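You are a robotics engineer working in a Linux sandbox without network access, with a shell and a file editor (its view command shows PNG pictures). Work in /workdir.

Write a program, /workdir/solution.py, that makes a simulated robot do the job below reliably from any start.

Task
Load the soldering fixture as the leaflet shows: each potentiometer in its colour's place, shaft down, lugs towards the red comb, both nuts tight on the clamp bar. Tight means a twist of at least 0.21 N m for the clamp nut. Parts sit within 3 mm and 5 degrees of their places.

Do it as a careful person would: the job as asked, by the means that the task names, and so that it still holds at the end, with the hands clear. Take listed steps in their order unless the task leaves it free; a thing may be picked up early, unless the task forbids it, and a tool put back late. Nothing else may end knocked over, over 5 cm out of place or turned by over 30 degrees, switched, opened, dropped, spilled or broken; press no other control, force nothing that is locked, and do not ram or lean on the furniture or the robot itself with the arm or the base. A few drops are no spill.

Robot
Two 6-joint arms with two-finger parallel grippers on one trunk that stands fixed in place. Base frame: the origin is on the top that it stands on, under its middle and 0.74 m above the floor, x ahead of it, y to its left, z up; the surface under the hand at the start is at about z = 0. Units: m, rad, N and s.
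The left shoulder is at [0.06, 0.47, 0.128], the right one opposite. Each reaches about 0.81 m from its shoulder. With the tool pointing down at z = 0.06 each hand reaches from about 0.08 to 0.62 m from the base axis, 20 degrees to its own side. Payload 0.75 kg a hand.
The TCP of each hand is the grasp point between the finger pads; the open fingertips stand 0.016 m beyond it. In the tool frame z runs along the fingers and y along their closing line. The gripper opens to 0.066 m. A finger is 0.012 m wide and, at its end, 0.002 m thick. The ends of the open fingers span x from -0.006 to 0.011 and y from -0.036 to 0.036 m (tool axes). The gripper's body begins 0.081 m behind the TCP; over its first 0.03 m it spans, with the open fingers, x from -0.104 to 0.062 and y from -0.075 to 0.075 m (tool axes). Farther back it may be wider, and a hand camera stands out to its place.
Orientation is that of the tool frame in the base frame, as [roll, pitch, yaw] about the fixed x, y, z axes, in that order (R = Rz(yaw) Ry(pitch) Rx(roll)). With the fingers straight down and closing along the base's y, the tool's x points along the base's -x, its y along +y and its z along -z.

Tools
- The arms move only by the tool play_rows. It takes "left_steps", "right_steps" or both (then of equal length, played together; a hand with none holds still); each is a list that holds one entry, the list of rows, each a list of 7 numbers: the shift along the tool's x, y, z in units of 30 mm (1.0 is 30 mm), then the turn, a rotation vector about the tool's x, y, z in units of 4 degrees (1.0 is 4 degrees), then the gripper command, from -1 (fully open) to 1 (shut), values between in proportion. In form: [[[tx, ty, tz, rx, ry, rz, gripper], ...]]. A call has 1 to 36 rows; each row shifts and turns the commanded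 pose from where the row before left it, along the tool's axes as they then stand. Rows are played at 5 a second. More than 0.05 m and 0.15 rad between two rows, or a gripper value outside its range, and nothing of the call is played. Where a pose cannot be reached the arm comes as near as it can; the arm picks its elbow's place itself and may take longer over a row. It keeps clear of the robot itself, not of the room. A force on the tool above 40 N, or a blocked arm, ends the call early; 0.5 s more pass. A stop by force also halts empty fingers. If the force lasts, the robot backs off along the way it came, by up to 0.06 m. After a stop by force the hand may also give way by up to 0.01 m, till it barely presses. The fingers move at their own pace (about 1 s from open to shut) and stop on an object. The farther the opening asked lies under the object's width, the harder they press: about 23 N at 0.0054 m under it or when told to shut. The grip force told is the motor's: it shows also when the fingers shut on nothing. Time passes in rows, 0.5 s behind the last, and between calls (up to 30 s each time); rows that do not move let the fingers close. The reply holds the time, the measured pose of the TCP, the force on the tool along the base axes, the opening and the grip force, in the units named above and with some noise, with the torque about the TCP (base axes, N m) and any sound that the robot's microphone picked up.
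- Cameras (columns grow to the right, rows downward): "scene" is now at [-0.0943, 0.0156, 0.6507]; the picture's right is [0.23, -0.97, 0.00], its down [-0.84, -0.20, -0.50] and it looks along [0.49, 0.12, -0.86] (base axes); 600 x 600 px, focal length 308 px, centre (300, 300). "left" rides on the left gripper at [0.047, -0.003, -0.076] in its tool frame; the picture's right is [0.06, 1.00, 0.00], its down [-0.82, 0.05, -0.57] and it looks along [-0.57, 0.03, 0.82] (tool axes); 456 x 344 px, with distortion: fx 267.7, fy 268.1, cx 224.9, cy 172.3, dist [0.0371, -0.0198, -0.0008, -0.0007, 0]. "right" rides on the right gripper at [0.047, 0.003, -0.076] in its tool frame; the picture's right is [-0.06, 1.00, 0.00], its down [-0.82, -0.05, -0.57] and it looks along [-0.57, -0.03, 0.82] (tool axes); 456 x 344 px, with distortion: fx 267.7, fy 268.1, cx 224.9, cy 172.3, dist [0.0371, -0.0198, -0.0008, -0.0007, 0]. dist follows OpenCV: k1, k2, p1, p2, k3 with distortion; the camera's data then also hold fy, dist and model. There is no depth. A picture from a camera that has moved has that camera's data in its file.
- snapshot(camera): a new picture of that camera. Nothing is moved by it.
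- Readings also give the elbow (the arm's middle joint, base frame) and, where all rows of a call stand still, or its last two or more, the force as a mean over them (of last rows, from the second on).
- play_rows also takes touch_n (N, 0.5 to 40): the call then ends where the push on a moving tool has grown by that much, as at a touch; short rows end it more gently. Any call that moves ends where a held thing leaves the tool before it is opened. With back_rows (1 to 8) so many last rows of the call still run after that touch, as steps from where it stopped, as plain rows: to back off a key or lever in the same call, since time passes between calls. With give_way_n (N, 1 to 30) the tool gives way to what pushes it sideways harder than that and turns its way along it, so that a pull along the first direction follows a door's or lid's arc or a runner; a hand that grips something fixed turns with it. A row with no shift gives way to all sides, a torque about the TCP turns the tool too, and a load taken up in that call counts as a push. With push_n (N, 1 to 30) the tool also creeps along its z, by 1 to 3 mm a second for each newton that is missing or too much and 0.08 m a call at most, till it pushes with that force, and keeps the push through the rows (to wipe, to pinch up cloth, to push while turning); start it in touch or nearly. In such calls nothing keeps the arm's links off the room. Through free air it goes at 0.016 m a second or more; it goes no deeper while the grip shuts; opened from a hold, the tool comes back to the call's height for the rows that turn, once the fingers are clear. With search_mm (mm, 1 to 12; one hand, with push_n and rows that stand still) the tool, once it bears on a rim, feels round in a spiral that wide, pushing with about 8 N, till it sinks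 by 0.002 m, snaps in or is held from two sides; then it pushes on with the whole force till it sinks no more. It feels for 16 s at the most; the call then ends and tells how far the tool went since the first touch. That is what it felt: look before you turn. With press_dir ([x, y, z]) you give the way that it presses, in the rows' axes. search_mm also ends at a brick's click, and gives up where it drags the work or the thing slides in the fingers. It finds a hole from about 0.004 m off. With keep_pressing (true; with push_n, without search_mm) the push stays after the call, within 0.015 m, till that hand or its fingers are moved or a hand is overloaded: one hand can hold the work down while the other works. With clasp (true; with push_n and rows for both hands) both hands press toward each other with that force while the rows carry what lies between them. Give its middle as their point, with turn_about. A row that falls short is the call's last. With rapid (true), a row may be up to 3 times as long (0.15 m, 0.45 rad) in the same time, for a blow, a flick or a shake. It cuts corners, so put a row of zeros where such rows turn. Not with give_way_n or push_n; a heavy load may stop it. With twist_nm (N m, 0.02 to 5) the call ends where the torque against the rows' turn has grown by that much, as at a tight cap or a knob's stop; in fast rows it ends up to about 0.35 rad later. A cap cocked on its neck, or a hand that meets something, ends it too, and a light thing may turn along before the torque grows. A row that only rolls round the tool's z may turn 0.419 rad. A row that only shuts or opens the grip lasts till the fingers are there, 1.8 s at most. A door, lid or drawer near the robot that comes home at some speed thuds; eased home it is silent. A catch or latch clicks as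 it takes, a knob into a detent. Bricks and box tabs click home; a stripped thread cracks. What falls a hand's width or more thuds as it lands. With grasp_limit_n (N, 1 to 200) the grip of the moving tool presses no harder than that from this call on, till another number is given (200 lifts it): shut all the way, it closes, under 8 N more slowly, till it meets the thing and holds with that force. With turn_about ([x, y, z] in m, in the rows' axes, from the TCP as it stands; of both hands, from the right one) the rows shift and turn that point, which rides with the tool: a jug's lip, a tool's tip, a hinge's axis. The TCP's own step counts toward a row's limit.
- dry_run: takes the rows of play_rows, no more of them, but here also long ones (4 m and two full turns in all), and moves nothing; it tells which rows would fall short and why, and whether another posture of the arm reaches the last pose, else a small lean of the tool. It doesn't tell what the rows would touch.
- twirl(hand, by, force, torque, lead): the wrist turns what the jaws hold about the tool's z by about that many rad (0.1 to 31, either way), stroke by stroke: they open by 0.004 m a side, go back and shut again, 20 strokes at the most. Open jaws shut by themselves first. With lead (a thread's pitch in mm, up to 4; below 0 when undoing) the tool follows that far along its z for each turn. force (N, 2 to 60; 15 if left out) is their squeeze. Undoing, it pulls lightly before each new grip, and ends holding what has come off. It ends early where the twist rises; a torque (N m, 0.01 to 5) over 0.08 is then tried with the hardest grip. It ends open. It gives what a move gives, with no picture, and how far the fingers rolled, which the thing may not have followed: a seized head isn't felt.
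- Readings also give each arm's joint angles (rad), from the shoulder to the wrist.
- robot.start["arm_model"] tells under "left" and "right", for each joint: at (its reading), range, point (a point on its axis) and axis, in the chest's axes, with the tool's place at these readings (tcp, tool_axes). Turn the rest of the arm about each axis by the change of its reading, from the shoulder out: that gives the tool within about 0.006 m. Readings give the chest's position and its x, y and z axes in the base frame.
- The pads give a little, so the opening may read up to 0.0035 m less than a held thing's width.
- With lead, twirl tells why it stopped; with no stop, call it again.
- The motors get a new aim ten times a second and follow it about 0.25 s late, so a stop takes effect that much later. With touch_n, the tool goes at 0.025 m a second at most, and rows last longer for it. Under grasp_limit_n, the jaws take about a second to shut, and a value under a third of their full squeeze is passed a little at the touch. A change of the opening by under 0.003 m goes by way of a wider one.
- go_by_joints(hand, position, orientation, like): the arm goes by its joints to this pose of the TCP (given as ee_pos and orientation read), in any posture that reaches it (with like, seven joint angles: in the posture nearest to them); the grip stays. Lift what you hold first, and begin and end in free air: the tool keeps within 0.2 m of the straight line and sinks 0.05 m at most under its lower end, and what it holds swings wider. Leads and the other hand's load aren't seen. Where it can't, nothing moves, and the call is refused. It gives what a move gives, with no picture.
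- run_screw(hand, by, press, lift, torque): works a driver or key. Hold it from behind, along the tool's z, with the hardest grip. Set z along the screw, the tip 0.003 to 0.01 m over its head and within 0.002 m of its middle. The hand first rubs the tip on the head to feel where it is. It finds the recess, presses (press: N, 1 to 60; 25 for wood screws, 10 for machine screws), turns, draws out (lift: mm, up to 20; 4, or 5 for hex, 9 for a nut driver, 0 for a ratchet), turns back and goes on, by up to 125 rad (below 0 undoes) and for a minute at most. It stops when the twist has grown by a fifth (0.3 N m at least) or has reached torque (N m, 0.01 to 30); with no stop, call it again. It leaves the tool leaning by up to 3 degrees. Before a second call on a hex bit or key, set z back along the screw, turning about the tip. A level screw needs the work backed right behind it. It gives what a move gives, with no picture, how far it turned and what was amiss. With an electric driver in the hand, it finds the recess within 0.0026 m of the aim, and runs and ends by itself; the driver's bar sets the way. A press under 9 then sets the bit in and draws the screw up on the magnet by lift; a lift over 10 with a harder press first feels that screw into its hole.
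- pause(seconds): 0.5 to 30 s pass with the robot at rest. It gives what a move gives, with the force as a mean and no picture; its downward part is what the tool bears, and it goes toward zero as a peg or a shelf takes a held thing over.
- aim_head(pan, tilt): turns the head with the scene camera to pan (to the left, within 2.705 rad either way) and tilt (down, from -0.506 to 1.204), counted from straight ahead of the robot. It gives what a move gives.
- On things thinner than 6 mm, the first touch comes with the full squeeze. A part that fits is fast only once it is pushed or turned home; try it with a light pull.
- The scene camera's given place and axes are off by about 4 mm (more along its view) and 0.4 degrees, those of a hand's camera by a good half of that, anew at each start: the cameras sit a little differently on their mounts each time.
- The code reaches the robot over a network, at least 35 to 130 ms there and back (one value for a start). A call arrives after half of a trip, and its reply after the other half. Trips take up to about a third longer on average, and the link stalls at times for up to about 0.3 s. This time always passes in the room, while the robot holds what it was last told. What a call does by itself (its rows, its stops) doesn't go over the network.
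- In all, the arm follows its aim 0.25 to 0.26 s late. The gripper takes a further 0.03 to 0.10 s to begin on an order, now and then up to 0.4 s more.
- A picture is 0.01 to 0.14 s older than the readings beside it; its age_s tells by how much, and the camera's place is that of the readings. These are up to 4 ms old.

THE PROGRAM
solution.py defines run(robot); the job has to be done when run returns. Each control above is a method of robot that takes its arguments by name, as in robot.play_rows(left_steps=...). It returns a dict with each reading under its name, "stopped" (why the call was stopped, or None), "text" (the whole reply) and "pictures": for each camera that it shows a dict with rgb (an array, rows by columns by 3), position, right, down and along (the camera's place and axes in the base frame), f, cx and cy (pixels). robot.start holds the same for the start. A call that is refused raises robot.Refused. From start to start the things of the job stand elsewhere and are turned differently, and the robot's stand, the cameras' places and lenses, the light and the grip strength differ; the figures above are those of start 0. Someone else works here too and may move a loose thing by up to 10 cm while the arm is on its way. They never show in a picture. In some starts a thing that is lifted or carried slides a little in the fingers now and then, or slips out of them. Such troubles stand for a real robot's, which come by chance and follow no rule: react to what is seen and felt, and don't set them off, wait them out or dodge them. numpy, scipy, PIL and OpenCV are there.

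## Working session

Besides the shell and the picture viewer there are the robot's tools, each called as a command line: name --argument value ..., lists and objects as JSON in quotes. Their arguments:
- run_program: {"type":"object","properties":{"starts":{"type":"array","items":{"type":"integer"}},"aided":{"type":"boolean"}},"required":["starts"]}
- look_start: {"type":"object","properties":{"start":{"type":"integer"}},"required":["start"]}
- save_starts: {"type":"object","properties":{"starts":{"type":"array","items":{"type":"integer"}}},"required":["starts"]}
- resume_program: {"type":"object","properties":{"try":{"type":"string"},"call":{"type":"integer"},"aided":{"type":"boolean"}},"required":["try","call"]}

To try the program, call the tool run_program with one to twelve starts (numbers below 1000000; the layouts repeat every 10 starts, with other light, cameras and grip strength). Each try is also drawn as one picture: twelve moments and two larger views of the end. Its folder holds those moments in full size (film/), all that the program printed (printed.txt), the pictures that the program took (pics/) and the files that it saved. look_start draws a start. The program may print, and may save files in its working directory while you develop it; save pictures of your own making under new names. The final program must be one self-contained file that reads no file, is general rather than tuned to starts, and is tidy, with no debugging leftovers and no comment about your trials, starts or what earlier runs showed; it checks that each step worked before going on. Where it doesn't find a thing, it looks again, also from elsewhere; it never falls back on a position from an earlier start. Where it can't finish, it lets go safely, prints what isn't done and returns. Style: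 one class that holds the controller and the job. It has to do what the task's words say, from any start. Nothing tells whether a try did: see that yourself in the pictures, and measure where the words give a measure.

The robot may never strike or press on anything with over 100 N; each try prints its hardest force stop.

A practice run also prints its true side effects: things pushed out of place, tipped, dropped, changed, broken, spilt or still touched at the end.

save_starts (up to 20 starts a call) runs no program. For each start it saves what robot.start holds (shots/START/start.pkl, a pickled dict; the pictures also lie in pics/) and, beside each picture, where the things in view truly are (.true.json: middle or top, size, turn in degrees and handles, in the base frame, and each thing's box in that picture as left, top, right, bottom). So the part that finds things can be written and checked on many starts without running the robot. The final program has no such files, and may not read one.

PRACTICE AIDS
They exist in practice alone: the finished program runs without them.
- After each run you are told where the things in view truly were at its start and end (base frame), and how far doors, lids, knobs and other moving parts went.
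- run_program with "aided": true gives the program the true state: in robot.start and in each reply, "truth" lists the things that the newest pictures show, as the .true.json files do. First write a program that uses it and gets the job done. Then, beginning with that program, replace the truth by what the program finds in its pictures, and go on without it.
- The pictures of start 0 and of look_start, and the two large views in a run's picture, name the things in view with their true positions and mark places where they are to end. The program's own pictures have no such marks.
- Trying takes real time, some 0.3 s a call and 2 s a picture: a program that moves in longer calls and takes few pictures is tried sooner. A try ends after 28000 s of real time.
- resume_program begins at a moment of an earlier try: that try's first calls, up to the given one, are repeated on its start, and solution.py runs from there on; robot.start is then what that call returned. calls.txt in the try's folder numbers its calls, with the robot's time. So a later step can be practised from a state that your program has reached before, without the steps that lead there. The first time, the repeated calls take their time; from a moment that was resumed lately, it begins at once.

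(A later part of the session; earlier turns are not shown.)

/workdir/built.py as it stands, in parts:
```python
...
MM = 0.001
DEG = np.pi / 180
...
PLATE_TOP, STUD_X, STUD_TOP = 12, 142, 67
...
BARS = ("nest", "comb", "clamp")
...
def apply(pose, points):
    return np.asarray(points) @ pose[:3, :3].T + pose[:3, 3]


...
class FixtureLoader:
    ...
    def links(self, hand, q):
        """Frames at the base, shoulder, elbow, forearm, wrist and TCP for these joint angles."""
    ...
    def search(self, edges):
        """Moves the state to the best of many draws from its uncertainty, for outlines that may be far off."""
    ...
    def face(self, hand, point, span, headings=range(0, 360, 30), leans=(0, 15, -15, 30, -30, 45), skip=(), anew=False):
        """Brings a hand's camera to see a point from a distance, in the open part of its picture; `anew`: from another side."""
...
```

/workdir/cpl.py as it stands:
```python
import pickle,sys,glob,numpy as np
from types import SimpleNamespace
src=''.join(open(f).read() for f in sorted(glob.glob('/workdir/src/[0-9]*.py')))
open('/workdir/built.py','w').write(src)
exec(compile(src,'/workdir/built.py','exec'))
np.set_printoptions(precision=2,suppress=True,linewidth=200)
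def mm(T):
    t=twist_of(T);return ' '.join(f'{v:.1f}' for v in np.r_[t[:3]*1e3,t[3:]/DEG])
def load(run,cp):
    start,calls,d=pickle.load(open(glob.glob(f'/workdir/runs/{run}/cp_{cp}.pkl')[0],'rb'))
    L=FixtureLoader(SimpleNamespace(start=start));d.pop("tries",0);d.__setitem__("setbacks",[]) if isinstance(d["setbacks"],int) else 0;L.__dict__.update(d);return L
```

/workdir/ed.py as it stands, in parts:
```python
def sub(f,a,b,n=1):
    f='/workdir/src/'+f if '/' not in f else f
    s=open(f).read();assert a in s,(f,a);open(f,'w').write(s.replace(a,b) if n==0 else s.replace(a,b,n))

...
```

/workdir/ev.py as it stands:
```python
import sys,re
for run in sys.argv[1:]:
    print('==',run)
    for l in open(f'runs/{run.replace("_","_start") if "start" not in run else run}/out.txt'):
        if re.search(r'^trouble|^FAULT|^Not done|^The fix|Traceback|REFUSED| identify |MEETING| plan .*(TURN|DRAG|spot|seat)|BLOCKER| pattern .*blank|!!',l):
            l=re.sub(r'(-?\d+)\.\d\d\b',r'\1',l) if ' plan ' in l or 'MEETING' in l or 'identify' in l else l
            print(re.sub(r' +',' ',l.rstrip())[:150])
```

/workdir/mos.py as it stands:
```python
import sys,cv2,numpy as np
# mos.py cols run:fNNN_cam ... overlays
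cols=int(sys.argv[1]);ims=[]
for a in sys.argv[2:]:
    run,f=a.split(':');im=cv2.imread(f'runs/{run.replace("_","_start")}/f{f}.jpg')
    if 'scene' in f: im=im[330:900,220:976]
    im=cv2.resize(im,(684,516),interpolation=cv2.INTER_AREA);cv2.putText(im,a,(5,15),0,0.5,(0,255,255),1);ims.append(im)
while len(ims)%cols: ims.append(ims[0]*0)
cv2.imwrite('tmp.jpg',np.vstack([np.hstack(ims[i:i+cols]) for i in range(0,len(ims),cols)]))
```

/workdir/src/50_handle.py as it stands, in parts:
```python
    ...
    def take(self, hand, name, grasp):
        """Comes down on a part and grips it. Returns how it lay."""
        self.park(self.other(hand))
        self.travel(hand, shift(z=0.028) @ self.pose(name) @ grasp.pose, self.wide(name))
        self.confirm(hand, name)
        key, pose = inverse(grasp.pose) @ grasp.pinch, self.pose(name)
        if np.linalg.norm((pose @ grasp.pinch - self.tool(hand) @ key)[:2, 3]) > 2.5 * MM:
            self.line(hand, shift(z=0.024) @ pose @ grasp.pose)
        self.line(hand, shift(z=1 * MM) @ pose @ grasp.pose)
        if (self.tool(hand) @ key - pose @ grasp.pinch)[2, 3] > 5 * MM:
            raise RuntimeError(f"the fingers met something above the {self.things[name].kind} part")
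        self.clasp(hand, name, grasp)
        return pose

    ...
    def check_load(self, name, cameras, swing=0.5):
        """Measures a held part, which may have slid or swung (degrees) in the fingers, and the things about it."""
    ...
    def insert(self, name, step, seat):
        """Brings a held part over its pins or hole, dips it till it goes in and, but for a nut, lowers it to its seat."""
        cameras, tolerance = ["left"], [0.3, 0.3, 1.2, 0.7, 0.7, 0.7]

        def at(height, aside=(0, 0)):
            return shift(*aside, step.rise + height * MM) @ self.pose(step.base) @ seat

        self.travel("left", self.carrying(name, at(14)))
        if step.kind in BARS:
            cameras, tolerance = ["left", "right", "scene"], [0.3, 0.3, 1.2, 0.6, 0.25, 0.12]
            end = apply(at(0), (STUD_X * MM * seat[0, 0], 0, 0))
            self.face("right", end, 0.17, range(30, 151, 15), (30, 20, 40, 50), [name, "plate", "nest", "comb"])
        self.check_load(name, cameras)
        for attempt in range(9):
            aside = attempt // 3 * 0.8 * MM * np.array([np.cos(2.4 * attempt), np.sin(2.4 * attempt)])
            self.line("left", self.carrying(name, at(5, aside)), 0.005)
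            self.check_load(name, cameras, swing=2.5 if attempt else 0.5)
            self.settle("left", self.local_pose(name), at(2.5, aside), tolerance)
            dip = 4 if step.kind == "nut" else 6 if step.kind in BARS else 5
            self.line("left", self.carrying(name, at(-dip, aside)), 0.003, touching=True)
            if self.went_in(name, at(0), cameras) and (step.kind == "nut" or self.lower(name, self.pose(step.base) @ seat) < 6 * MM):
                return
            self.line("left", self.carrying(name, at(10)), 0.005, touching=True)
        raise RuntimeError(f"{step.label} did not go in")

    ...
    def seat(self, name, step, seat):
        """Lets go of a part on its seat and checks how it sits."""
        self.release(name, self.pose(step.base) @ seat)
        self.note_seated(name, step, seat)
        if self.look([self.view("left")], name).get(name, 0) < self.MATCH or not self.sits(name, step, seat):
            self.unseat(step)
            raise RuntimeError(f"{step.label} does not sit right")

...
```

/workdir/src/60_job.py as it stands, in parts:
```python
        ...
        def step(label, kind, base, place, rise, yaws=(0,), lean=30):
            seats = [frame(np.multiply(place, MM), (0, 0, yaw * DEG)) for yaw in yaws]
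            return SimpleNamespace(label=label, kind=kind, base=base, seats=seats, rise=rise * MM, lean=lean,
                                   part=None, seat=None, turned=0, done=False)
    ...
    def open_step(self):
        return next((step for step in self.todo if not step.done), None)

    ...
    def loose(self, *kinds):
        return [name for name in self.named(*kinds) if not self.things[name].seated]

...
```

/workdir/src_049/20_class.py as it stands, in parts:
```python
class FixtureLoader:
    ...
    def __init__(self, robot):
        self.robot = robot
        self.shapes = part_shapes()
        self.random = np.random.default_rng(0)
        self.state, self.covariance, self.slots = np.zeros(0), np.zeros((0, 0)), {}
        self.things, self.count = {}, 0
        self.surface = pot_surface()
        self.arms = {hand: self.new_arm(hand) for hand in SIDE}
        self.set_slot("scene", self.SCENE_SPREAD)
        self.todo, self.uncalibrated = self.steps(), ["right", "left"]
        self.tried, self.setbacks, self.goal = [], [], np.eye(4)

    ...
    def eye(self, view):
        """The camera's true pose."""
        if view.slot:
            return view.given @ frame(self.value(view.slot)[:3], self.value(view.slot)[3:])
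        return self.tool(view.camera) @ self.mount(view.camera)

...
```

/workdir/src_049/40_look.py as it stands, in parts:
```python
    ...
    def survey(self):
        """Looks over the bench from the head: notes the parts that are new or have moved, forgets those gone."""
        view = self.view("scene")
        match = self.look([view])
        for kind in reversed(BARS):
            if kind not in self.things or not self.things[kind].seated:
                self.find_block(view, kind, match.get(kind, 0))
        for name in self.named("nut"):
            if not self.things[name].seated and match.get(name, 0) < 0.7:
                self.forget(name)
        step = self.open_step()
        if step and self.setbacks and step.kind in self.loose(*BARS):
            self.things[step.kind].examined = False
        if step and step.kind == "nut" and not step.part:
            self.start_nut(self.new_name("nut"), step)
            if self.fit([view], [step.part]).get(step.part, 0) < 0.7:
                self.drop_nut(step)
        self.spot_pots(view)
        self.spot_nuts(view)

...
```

```bash
cd /workdir && grep -n "trouble: the clamp bar did not" -A45 runs/049_start69/out.txt | grep "fit.*'left', 'right'\|SITS clamp\|touched clamp" | sed -e "s/'\(green\|blue\|nut\) [0-9]*': [0-9.]*,\? \?//g" | cut -c1-150 | head -5; awk '/trouble: the clamp bar did not/{c++} c==1' runs/049_start69/out.txt | grep "fit.*'left', 'right'\|SITS clamp\|settled\|push" | sed -e "s/'\(green\|blue\|nut\) [0-9]*': [0-9.]*,\? \?//g" | cut -c1-170 | sed -n '9,22p'; python mos.py 3 049_69:200_left 049_69:200_right 049_69:200_scene
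```

```text
1045-[679 1169s]  touched clamp 0.41 0.14 0.29 -0.01 -0.02 0.06 z 26.6 push 0.7
1047-[680 1170s]  touched clamp 0.25 -0.52 0.37 0.02 -0.06 -0.05 z 22.7 push 1.0
1049-[681 1171s]  touched clamp 0.95 -0.58 -0.13 -0.01 0.01 -0.07 z 18.2 push 0.7
1051-[682 1172s]  touched clamp 0.71 0.33 -0.78 -0.06 -0.05 -0.10 z 13.6 push 1.4
1053-[683 1173s]  touched clamp 0.23 0.10 0.10 -0.07 -0.01 -0.11 z 10.4 push 1.5
[713 1227s]  settled -0.26 0.35 0.50 0.40 1.10 0.05
[720 1238s]   fit 221 ['left', 'right', 'scene'] {'plate': 0.99, 'comb': 0.89, 'nest': 0.73, 'clamp': 0.98, 'rack': 1.0, } dl 0.57 -0.03 -0.01 -0.09 -0.12 -0.05 dr -0.45 
[724 1241s]   fit 222 ['left', 'right', 'scene'] {'plate': 0.79, 'comb': 0.91, 'nest': 0.79, 'clamp': 0.95, 'rack': 1.0, } dl 0.20 0.09 -0.20 0.16 -0.01 -0.00 dr -0.10 -0
[730 1248s]  settled -0.16 0.30 -1.38 -0.01 -0.22 -0.04
[731 1250s]  touched clamp -0.93 0.03 0.43 0.14 -0.16 0.04 z 61.6 push 1.4
[734 1250s]   fit 223 ['left', 'right', 'scene'] {'plate': 0.96, 'comb': 0.88, 'nest': 0.78, 'clamp': 0.95, 'rack': 1.0, } dl 0.09 0.35 0.53 0.12 -0.00 -0.00 dr -0.06 0.2
[735 1253s]  touched clamp 0.18 0.68 0.36 -0.11 0.01 -0.08 z 45.3 push 2.6
[738 1256s] SITS clamp True -0.01 0.28 -0.21 -0.13 -0.02 -0.02
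[747 1273s]  settled -0.10 0.45 0.66 0.83 0.00 0.03
[754 1288s]  settled -0.02 -0.29 -0.01 -0.37 0.04 0.10
[755 1290s]  touched nut 10 -0.04 -1.06 2.25 -0.13 0.04 -0.05 z 65.4 push 11.1
[757 1296s]  touched nut 10 -0.25 -0.11 -3.39 -0.21 0.24 -0.02 z 64.7 push -21.1
[761 1303s]  settled 0.43 0.15 -1.10 -0.07 -0.03 -0.00
[772 1318s]  settled -0.55 0.46 1.15 0.07 0.85 -0.03
```

View /workdir/tmp.jpg

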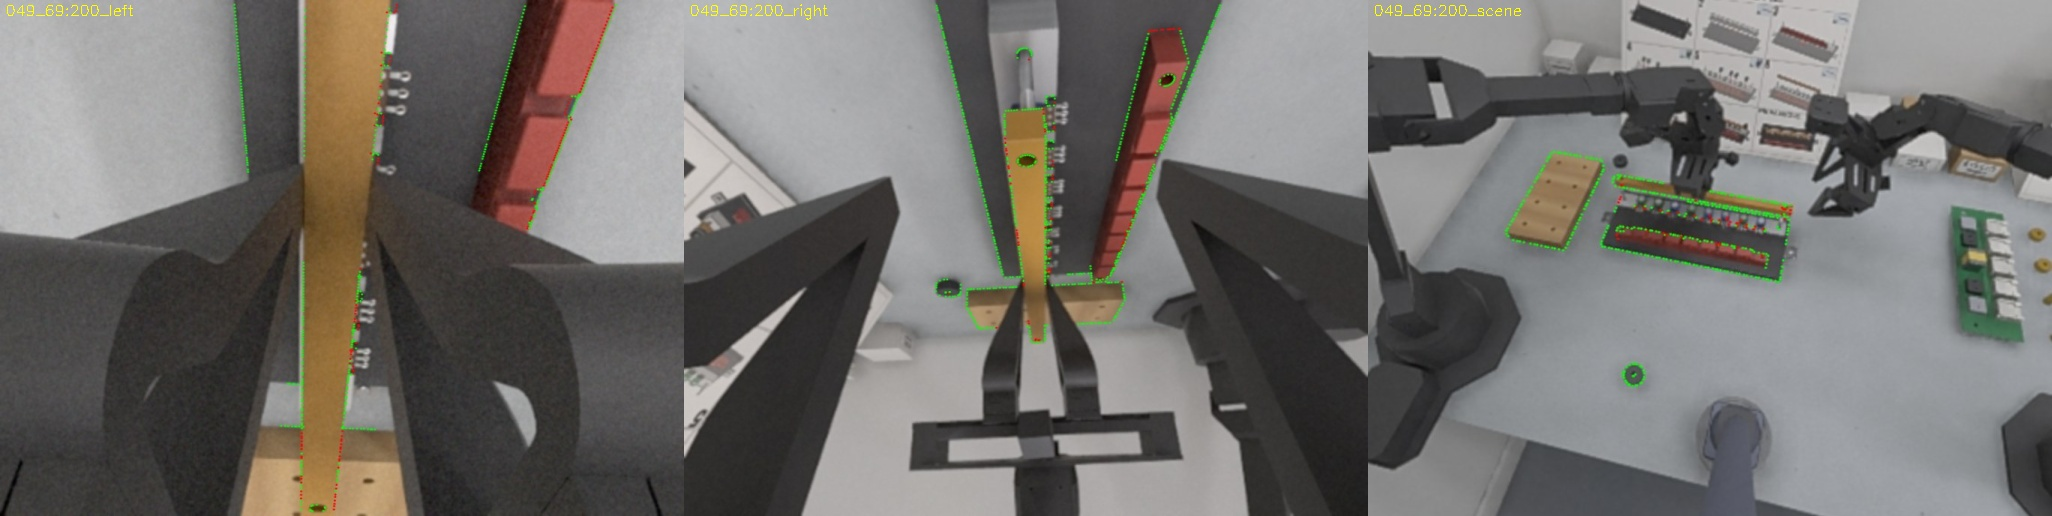

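```bash
cd /workdir && cat > st_bar.py <<'EOF'
import glob,re,numpy as np,collections
exec(open('cpl.py').read())
L=load('049_start61',153)
res=collections.defaultdict(list)
for f in sorted(glob.glob('runs/04[0-9]_start*/out.txt')+glob.glob('runs/03[5-9]_start*/out.txt')):
    cur=None
    for l in open(f):
        m=re.search(r'plan (nest|comb|clamp) .* seat',l)
        if m: cur=dict(kind=m[1],q=None,n=0,held=False);continue
        if not cur: continue
        if 'grip left 0 ' in l: cur['held']=True
        m=re.search(r'route right \S+ \d+ \[(.*?)\] \[(.*?)\]',l)
        if m and cur['held']: cur['q']=np.array(m[2].split(),float)
        if 'settled' in l and cur['q'] is not None: cur['n']+=1
        if re.search(r'release |^trouble',l):
            if cur['q'] is not None and cur['n'] and 'FAULT' not in l and 'left the tool' not in l:
                T=L.links('right',cur['q'])[-1];h=np.arctan2(-T[1,0],-T[0,0])/DEG
                res[cur['kind'],int(round(h/15)*15)].append(cur['n'] if 'release' in l else 10)
            cur=None
for k in sorted(res): print(k,len(res[k]),round(np.mean(res[k]),2),collections.Counter(res[k]).most_common())
EOF
python st_bar.py
```

```text
('clamp', 30) 3 1.0 [(1, 3)]
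('clamp', 45) 2 2.5 [(2, 1), (3, 1)]
('clamp', 60) 11 1.45 [(1, 8), (3, 2), (2, 1)]
('clamp', 75) 3 4.33 [(2, 1), (1, 1), (10, 1)]
('clamp', 90) 2 7.5 [(5, 1), (10, 1)]
('clamp', 105) 1 10.0 [(10, 1)]
('comb', 15) 1 1.0 [(1, 1)]
('comb', 30) 4 1.0 [(1, 4)]
('comb', 45) 3 1.0 [(1, 3)]
('comb', 60) 17 1.0 [(1, 17)]
('comb', 75) 10 1.3 [(1, 8), (2, 1), (3, 1)]
('comb', 90) 3 1.33 [(1, 2), (2, 1)]
('comb', 105) 1 1.0 [(1, 1)]
('nest', 30) 6 2.17 [(3, 3), (1, 2), (2, 1)]
('nest', 45) 5 2.4 [(1, 3), (6, 1), (3, 1)]
('nest', 60) 19 1.53 [(1, 14), (2, 2), (3, 2), (5, 1)]
('nest', 75) 7 2.71 [(1, 4), (2, 1), (3, 1), (10, 1)]
('nest', 90) 2 1.0 [(1, 2)]
```

```bash
cd /workdir && python - <<'EOF'
from ed import *
sub('src/50_handle.py','''        cameras, tolerance = ["left"], [0.3, 0.3, 1.2, 0.7, 0.7, 0.7]

        def at(''','''        cameras = ["left", "right", "scene"] if name in BARS else ["left"]
        tolerance = [0.3, 0.3, 1.2, 0.6, 0.25, 0.12] if name in BARS else [0.3, 0.3, 1.2, 0.7, 0.7, 0.7]

        def at(''')
sub('src/50_handle.py','''        if step.kind in BARS:
            cameras, tolerance = ["left", "right", "scene"], [0.3, 0.3, 1.2, 0.6, 0.25, 0.12]
            end = apply(at(0), (STUD_X * MM * seat[0, 0], 0, 0))
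            self.face("right", end, 0.17, range(30, 151, 15), (30, 20, 40, 50), [name, "plate", "nest", "comb"])
        self.check_load(name, cameras)
        for attempt in range(9):
''','''        for attempt in range(9):
            if attempt % 3 == 0:
                if name in BARS:
                    self.face("right", apply(at(0), (STUD_X * MM * seat[0, 0], 0, 0)), 0.17, (30, 45, 60, 120, 135, 150),
                              (30, 20, 40, 50), ["plate", *BARS], anew=attempt > 0)
                self.check_load(name, cameras)
''')
EOF
python ev.py 049_68 | grep -v "seat [0-9]" | cut -c1-130; grep -n "SITS.*False" runs/049_start68/out.txt | head -20;  grep -B22 "trouble: the green potentiometer for place 1 does" runs/049_start68/out.txt | grep "fit\|SITS" | cut -c1-250
```

```text
== 049_68
[22 44s] plan nest 265 -119 0 0 -0 -1 right grasp -5 0 20 177 -0 31 spot 110 2 0 0 0 110 1.6
[100 165s] plan comb 343 -229 0 0 0 2 right grasp 2 0 22 0 180 0 spot 110 -94 0 0 0 0 2.4
trouble: a green part was not where it had been seen
[169 288s] identify green 3 True 312 492 -0 0 0 124
[198 336s] identify green 2 True 373 313 0 -0 0 -59
[228 380s] identify green 1 True 431 178 0 0 0 -166
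[255 424s] identify green 11 True 92 282 8 62 73 -62
[255 424s] plan green 11 92 282 8 62 73 -62 left grasp -9 0 40 0 130 0 spot 74 158 0 0 0 135 5.0
trouble: a green part was not where it had been seen
[282 488s] identify green 12 True 114 133 31 170 -56 0
[282 488s] plan green 12 114 133 31 170 -56 0 left grasp -0 -7 11 -15 15 89 spot 102 141 20 -108 -44 28 5.2
[307 543s] identify green 12 True 107 136 7 -84 -35 35
[334 598s] identify blue 7 True 419 37 0 0 0 -49
FAULT at [0.2996, 0.1752, 0.0865] 0.0
 !! play_rows ['t: 620.0']
trouble: the left arm stopped: FAULT: the held thing left the tool
[359 642s] identify blue 13 True 255 218 20 108 -37 98
[359 642s] BLOCKER blue 13 None
[384 706s] identify blue 5 True 433 432 0 -0 -0 25
[411 758s] identify blue 8 True 177 143 0 -0 -0 -172
[437 803s] identify blue 6 True 412 289 0 -0 0 111
[465 861s] identify blue 14 True 54 176 8 126 -1 126
[465 861s] plan blue 14 54 176 8 126 -1 126 left grasp 11 0 37 -0 -135 -0 spot 134 170 0 0 0 135 3.9
trouble: a blue part was not where it had been seen
[492 918s] identify blue 15 True 148 165 7 116 -20 116
[492 918s] plan blue 15 148 165 7 116 -20 116 left grasp 11 0 27 -0 -90 -0 spot 152 151 8 -35 -84 -35 4.1
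[510 961s] identify blue 15 True 156 156 7 -29 -86 -28
[510 961s] plan blue 15 156 156 7 -29 -86 -28 left grasp 9 -0 40 -163 0 76 spot 134 158 0 0 0 135 2.4
trouble: the blue part has been moved
[523 998s] identify blue 15 True 156 156 7 -28 -86 -28
[523 998s] plan blue 15 156 156 7 -28 -86 -28 left grasp 10 0 38 -0 -140 -0 spot 146 170 0 -0 -0 -90 3.1
trouble: a blue part was not where it had been seen
[551 1060s] identify blue 18 True 129 210 32 51 172 -0
[551 1060s] plan blue 18 129 210 32 51 172 -0 right grasp -0 -9 13 -39 -39 -83 spot 220 -94 8 -69 -69 69 2.3
[575 1116s] identify blue 18 True 218 -92 8 -69 -69 69
trouble: the green potentiometer for place 1 does not sit right
[608 1182s] identify green 3 True 299 234 15 -7 -0 -75
[636 1219s] plan clamp 294 -176 0 0 -0 4 right grasp 2 0 20 0 180 0 spot 122 38 0 0 0 70 1.9
FAULT at [0.2454, 0.0921, 0.1312] 0.0
 !! play_rows ['t: 1280.9']
trouble: the left arm stopped: FAULT: the held thing left the tool
[678 1298s] identify clamp True q 0 [204 110 39] [ -3 -12 13.8 ]
trouble: the clamp bar did not go in
trouble: the green potentiometer for place 4 does not sit right
[835 1524s] identify green 1 True 299 142 15 -0 0 -85
trouble: the clamp bar did not go in
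[992 1737s] identify clamp True q 1 [424 144 5] [ 89 -0 -90]
[992 1737s] plan clamp 431 144 5 68 -68 -69 left grasp 19 12 7 -10 -122 122 TURN 0.1
[1000 1750s] MEETING 240 0 170 43 -11 -28 grasp -16 0 20 0 160 0 0.2
[1119 1969s] plan nut 9 157 293 0 -0 -0 0 left grasp 0 -1 20 -85 -148 -7 spot 134 158 0 0 0 0 2.5
The fixture is loaded and both nuts are tight.
545:[359 642s] SITS blue 13 False -44.44 -44.92 7.05 -102.68 -49.52 -96.30
969:[601 1166s] SITS green 3 False 1.51 0.17 0.47 -3.85 -5.05 12.82
997:[608 1182s] SITS green 3 False 1.55 -0.77 1.28 -5.25 -5.45 14.69
1112:[678 1298s] SITS clamp False 16.49 -94.23 -12.82 9.05 -12.03 102.80
1113:[678 1298s] SITS clamp False -16.49 94.23 -12.82 -11.29 -8.50 -76.34
1309:[828 1508s] SITS green 1 False -0.19 -0.07 0.82 0.49 -0.36 4.53
1335:[835 1524s] SITS green 1 False -0.25 -1.36 1.81 -1.11 0.01 4.51
[594 1153s]   fit 223 ['left'] {'plate': 1.0, 'comb': 0.83, 'nest': 1.0, 'blue 6': 1.0, 'blue 8': 1.0, 'blue 18': 1.0} dl 0.22 0.08 0.09 -0.03 0.14 -0.05
[594 1153s] SITS blue 18 True 0.02 -0.17 1.32 -0.38 -0.29 0.03
[597 1161s]   fit 224 ['left'] {'plate': 1.0, 'clamp': 0.95, 'comb': 0.99, 'nest': 0.87, 'green 1': 0.98, 'green 2': 0.91, 'green 3': 0.96, 'blue 5': 1.0, 'blue 6': 0.88, 'blue 8': 0.95, 'green 12': 0.89, 'blue 18': 0.89} dl 0.21 0.21 0.12 -0.01 -0.0
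[599 1164s]   fit 225 ['left'] {'plate': 1.0, 'clamp': 0.96, 'comb': 0.96, 'nest': 0.92, 'green 1': 0.9, 'blue 5': 1.0, 'blue 6': 1.0, 'blue 8': 0.91, 'green 12': 1.0, 'blue 18': 1.0} dl 0.03 -0.25 0.22 0.01 -0.05 0.08
[601 1166s]   fit 226 ['left'] {'plate': 0.99, 'clamp': 0.97, 'comb': 0.78, 'nest': 0.93, 'blue 6': 1.0, 'green 12': 0.93, 'blue 18': 0.9} dl 0.24 -0.08 -0.40 0.04 -0.02 -0.04
[601 1166s] SITS green 3 False 1.51 0.17 0.47 -3.85 -5.05 12.82
[601 1166s] SITS green 2 True -0.18 0.01 0.22 -0.78 -0.22 -2.16
[601 1166s] SITS green 1 True 0.24 0.02 -0.28 -0.71 0.28 -0.48
[601 1166s] SITS green 12 True 0.24 0.15 -0.21 -0.65 0.66 -0.24
[601 1166s] SITS blue 5 True 0.03 -0.29 -0.42 -0.24 -0.13 -0.29
[601 1166s] SITS blue 8 True -0.07 0.15 -0.22 -0.70 0.62 -0.88
[601 1166s] SITS blue 6 True 0.07 -0.29 -0.19 -0.60 0.46 -0.45
[601 1166s] SITS blue 18 True -0.18 -0.01 -0.29 -1.07 0.64 -0.59
```

```bash
cd /workdir && python - <<'EOF'
from ed import *
sub('src/40_look.py','''        step = self.open_step()
        if step and self.setbacks and step.kind in self.loose(*BARS):
            self.things[step.kind].examined = False
''','''        for name in self.handled.intersection(self.loose(*BARS)):
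            self.things[name].examined = False
        step = self.open_step()
''')
sub('src/20_class.py','self.tried, self.setbacks, self.goal = [], [], np.eye(4)','self.tried, self.handled, self.setbacks, self.goal = [], set(), [], np.eye(4)')
sub('src/50_handle.py','''        """Comes down on a part and grips it. Returns how it lay."""
''','''        """Comes down on a part and grips it. Returns how it lay."""
        self.handled.add(name)
''')
EOF
cat > st_up.py <<'EOF'
import glob,re,numpy as np,collections
from scipy.spatial.transform import Rotation as R
for f in sorted(glob.glob('runs/04[0-9]_start*/out.txt')+glob.glob('runs/03[0-9]_start*/out.txt')):
    cur=None
    for l in open(f):
        m=re.search(r'plan ((?:green|blue) \d+) .* grasp (.*) spot (.*) \S+$',l)
        if cur and cur.get('rel') and (re.search(r' identify (green|blue)',l) or l.startswith('trouble')):
            out=l.strip()[:28] if l.startswith('trouble') else 'tilt %d'%np.degrees(np.arccos(R.from_rotvec(np.array(l.split()[-3:],float),degrees=True).as_matrix()[2,2]))
            print(f[5:-8],'lean',cur['lean'],'| rel',cur['rel'],'| push',cur.get('push'),'|',out);cur=None
        if m:
            s=np.array(m[3].split(),float);g=np.array(m[2].split(),float)
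            up=R.from_rotvec(s[3:],degrees=True).as_matrix()[2,2];G=R.from_rotvec(g[3:],degrees=True).as_matrix()
            cur=dict(lean=(round(np.degrees(np.arccos(-G[2,2]))),'y' if abs(G[1,1])>0.9 else 'x')) if up>0.99 else None
        elif cur and 'touched' in l: cur['push']=l.split()[-1]
        elif cur and ' release ' in l: cur['rel']=' '.join(l.split()[-6:])
EOF
python st_up.py
```

```text
039_start47 lean (40, 'y') | rel 0.00 0.00 -1.91 0.21 0.01 0.13 | push 1.6 | trouble: a potentiometer was
043_start52 lean (45, 'y') | rel 0.00 0.00 -0.14 0.10 0.25 -0.28 | push 6.7 | tilt 0
049_start61 lean (50, 'y') | rel 0.00 0.00 0.55 0.15 0.12 -0.19 | push 5.7 | tilt 90
049_start61 lean (50, 'y') | rel 0.00 0.00 0.30 -0.12 -0.37 -0.04 | push 8.8 | tilt 0
049_start62 lean (40, 'y') | rel 0.00 0.00 -1.53 -0.12 -0.14 -0.28 | push 1.5 | trouble: a green part was no
049_start62 lean (45, 'y') | rel 0.00 0.00 0.27 0.13 -0.05 -0.04 | push 7.6 | trouble: a green part was no
049_start64 lean (40, 'y') | rel 0.00 0.00 -1.66 0.24 -0.27 0.20 | push 2.3 | trouble: a blue part was not
049_start68 lean (50, 'y') | rel 0.00 0.00 -0.33 0.13 0.07 -0.00 | push 3.1 | trouble: a green part was no
049_start68 lean (45, 'y') | rel 0.00 0.00 -0.93 -0.04 -0.06 0.32 | push 1.6 | trouble: a blue part was not
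049_start68 lean (40, 'y') | rel 0.00 0.00 -1.73 0.03 -0.26 -0.18 | push 1.9 | trouble: a blue part was not
```

```bash
cd /workdir && cat > st_slip.py <<'EOF'
import glob,re,pickle,numpy as np
n=0
for f in sorted(glob.glob('runs/0[2-4][0-9]_start*/out.txt')):
    lines=open(f).read().splitlines();last=None;plan=''
    for i,l in enumerate(lines):
        m=re.match(r'\[(\d+) (\d+)s\]',l)
        if m: now=m
        if ' plan ' in l and 'grasp' in l: plan=l.split(' plan ')[1].split()[0]+(' seat' if ' seat' in l else ' spot')
        if re.search(r'grip \w+ 0 ',l): last=(int(m[1]),int(m[2]),l.split()[3])
        if l.startswith('   !!') and 'left the tool' in l and 'FAULT' not in l:
            t=float(re.search(r't: ([\d.]+)',l)[1]);log=pickle.load(open(f.replace('out.txt','log.pkl'),'rb'))[1]
            r=[r for _,_,r in log if r.get('t')==t][0];g=log[last[0]-1][2] if last[0]<=len(log) else r
            print(f[5:-8],plan,'after',round(t-last[1]),'s at',r[last[2]+'_ee_pos'],'from',g.get(last[2]+'_ee_pos'))
EOF
python st_slip.py; ls -d runs/0[2-4][0-9]_start* | wc -l
```

```text
039_start42 green seat after 75 s at [0.2028, 0.5425, 0.0423] from [0.4422, 0.4673, 0.0434]
039_start49 nest seat after 3 s at [0.142, 0.018, 0.0607] from [0.1398, 0.0235, 0.0226]
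039_start49 blue seat after 6 s at [0.4215, 0.2142, 0.1289] from [0.3104, 0.479, 0.0431]
043_start53 nest seat after 14 s at [0.2874, 0.1363, 0.1248] from [0.1262, 0.0098, 0.0222]
043_start55 clamp spot after 3 s at [0.3305, -0.1443, 0.0475] from [0.3307, -0.143, 0.0217]
043_start55 clamp seat after 5 s at [0.1268, -0.0479, 0.1173] from [0.1251, -0.048, 0.0202]
043_start55 clamp seat after 3 s at [0.1293, -0.0465, 0.0548] from [0.1292, -0.0476, 0.0244]
043_start55 clamp seat after 4 s at [0.1281, -0.0418, 0.0517] from [0.1281, -0.0417, 0.0223]
044_start5 nest spot after 4 s at [0.3234, -0.0919, 0.0576] from [0.3209, -0.0974, 0.023]
049_start64 comb seat after 3 s at [0.1432, 0.0828, 0.0517] from [0.1415, 0.0823, 0.0221]
130
```

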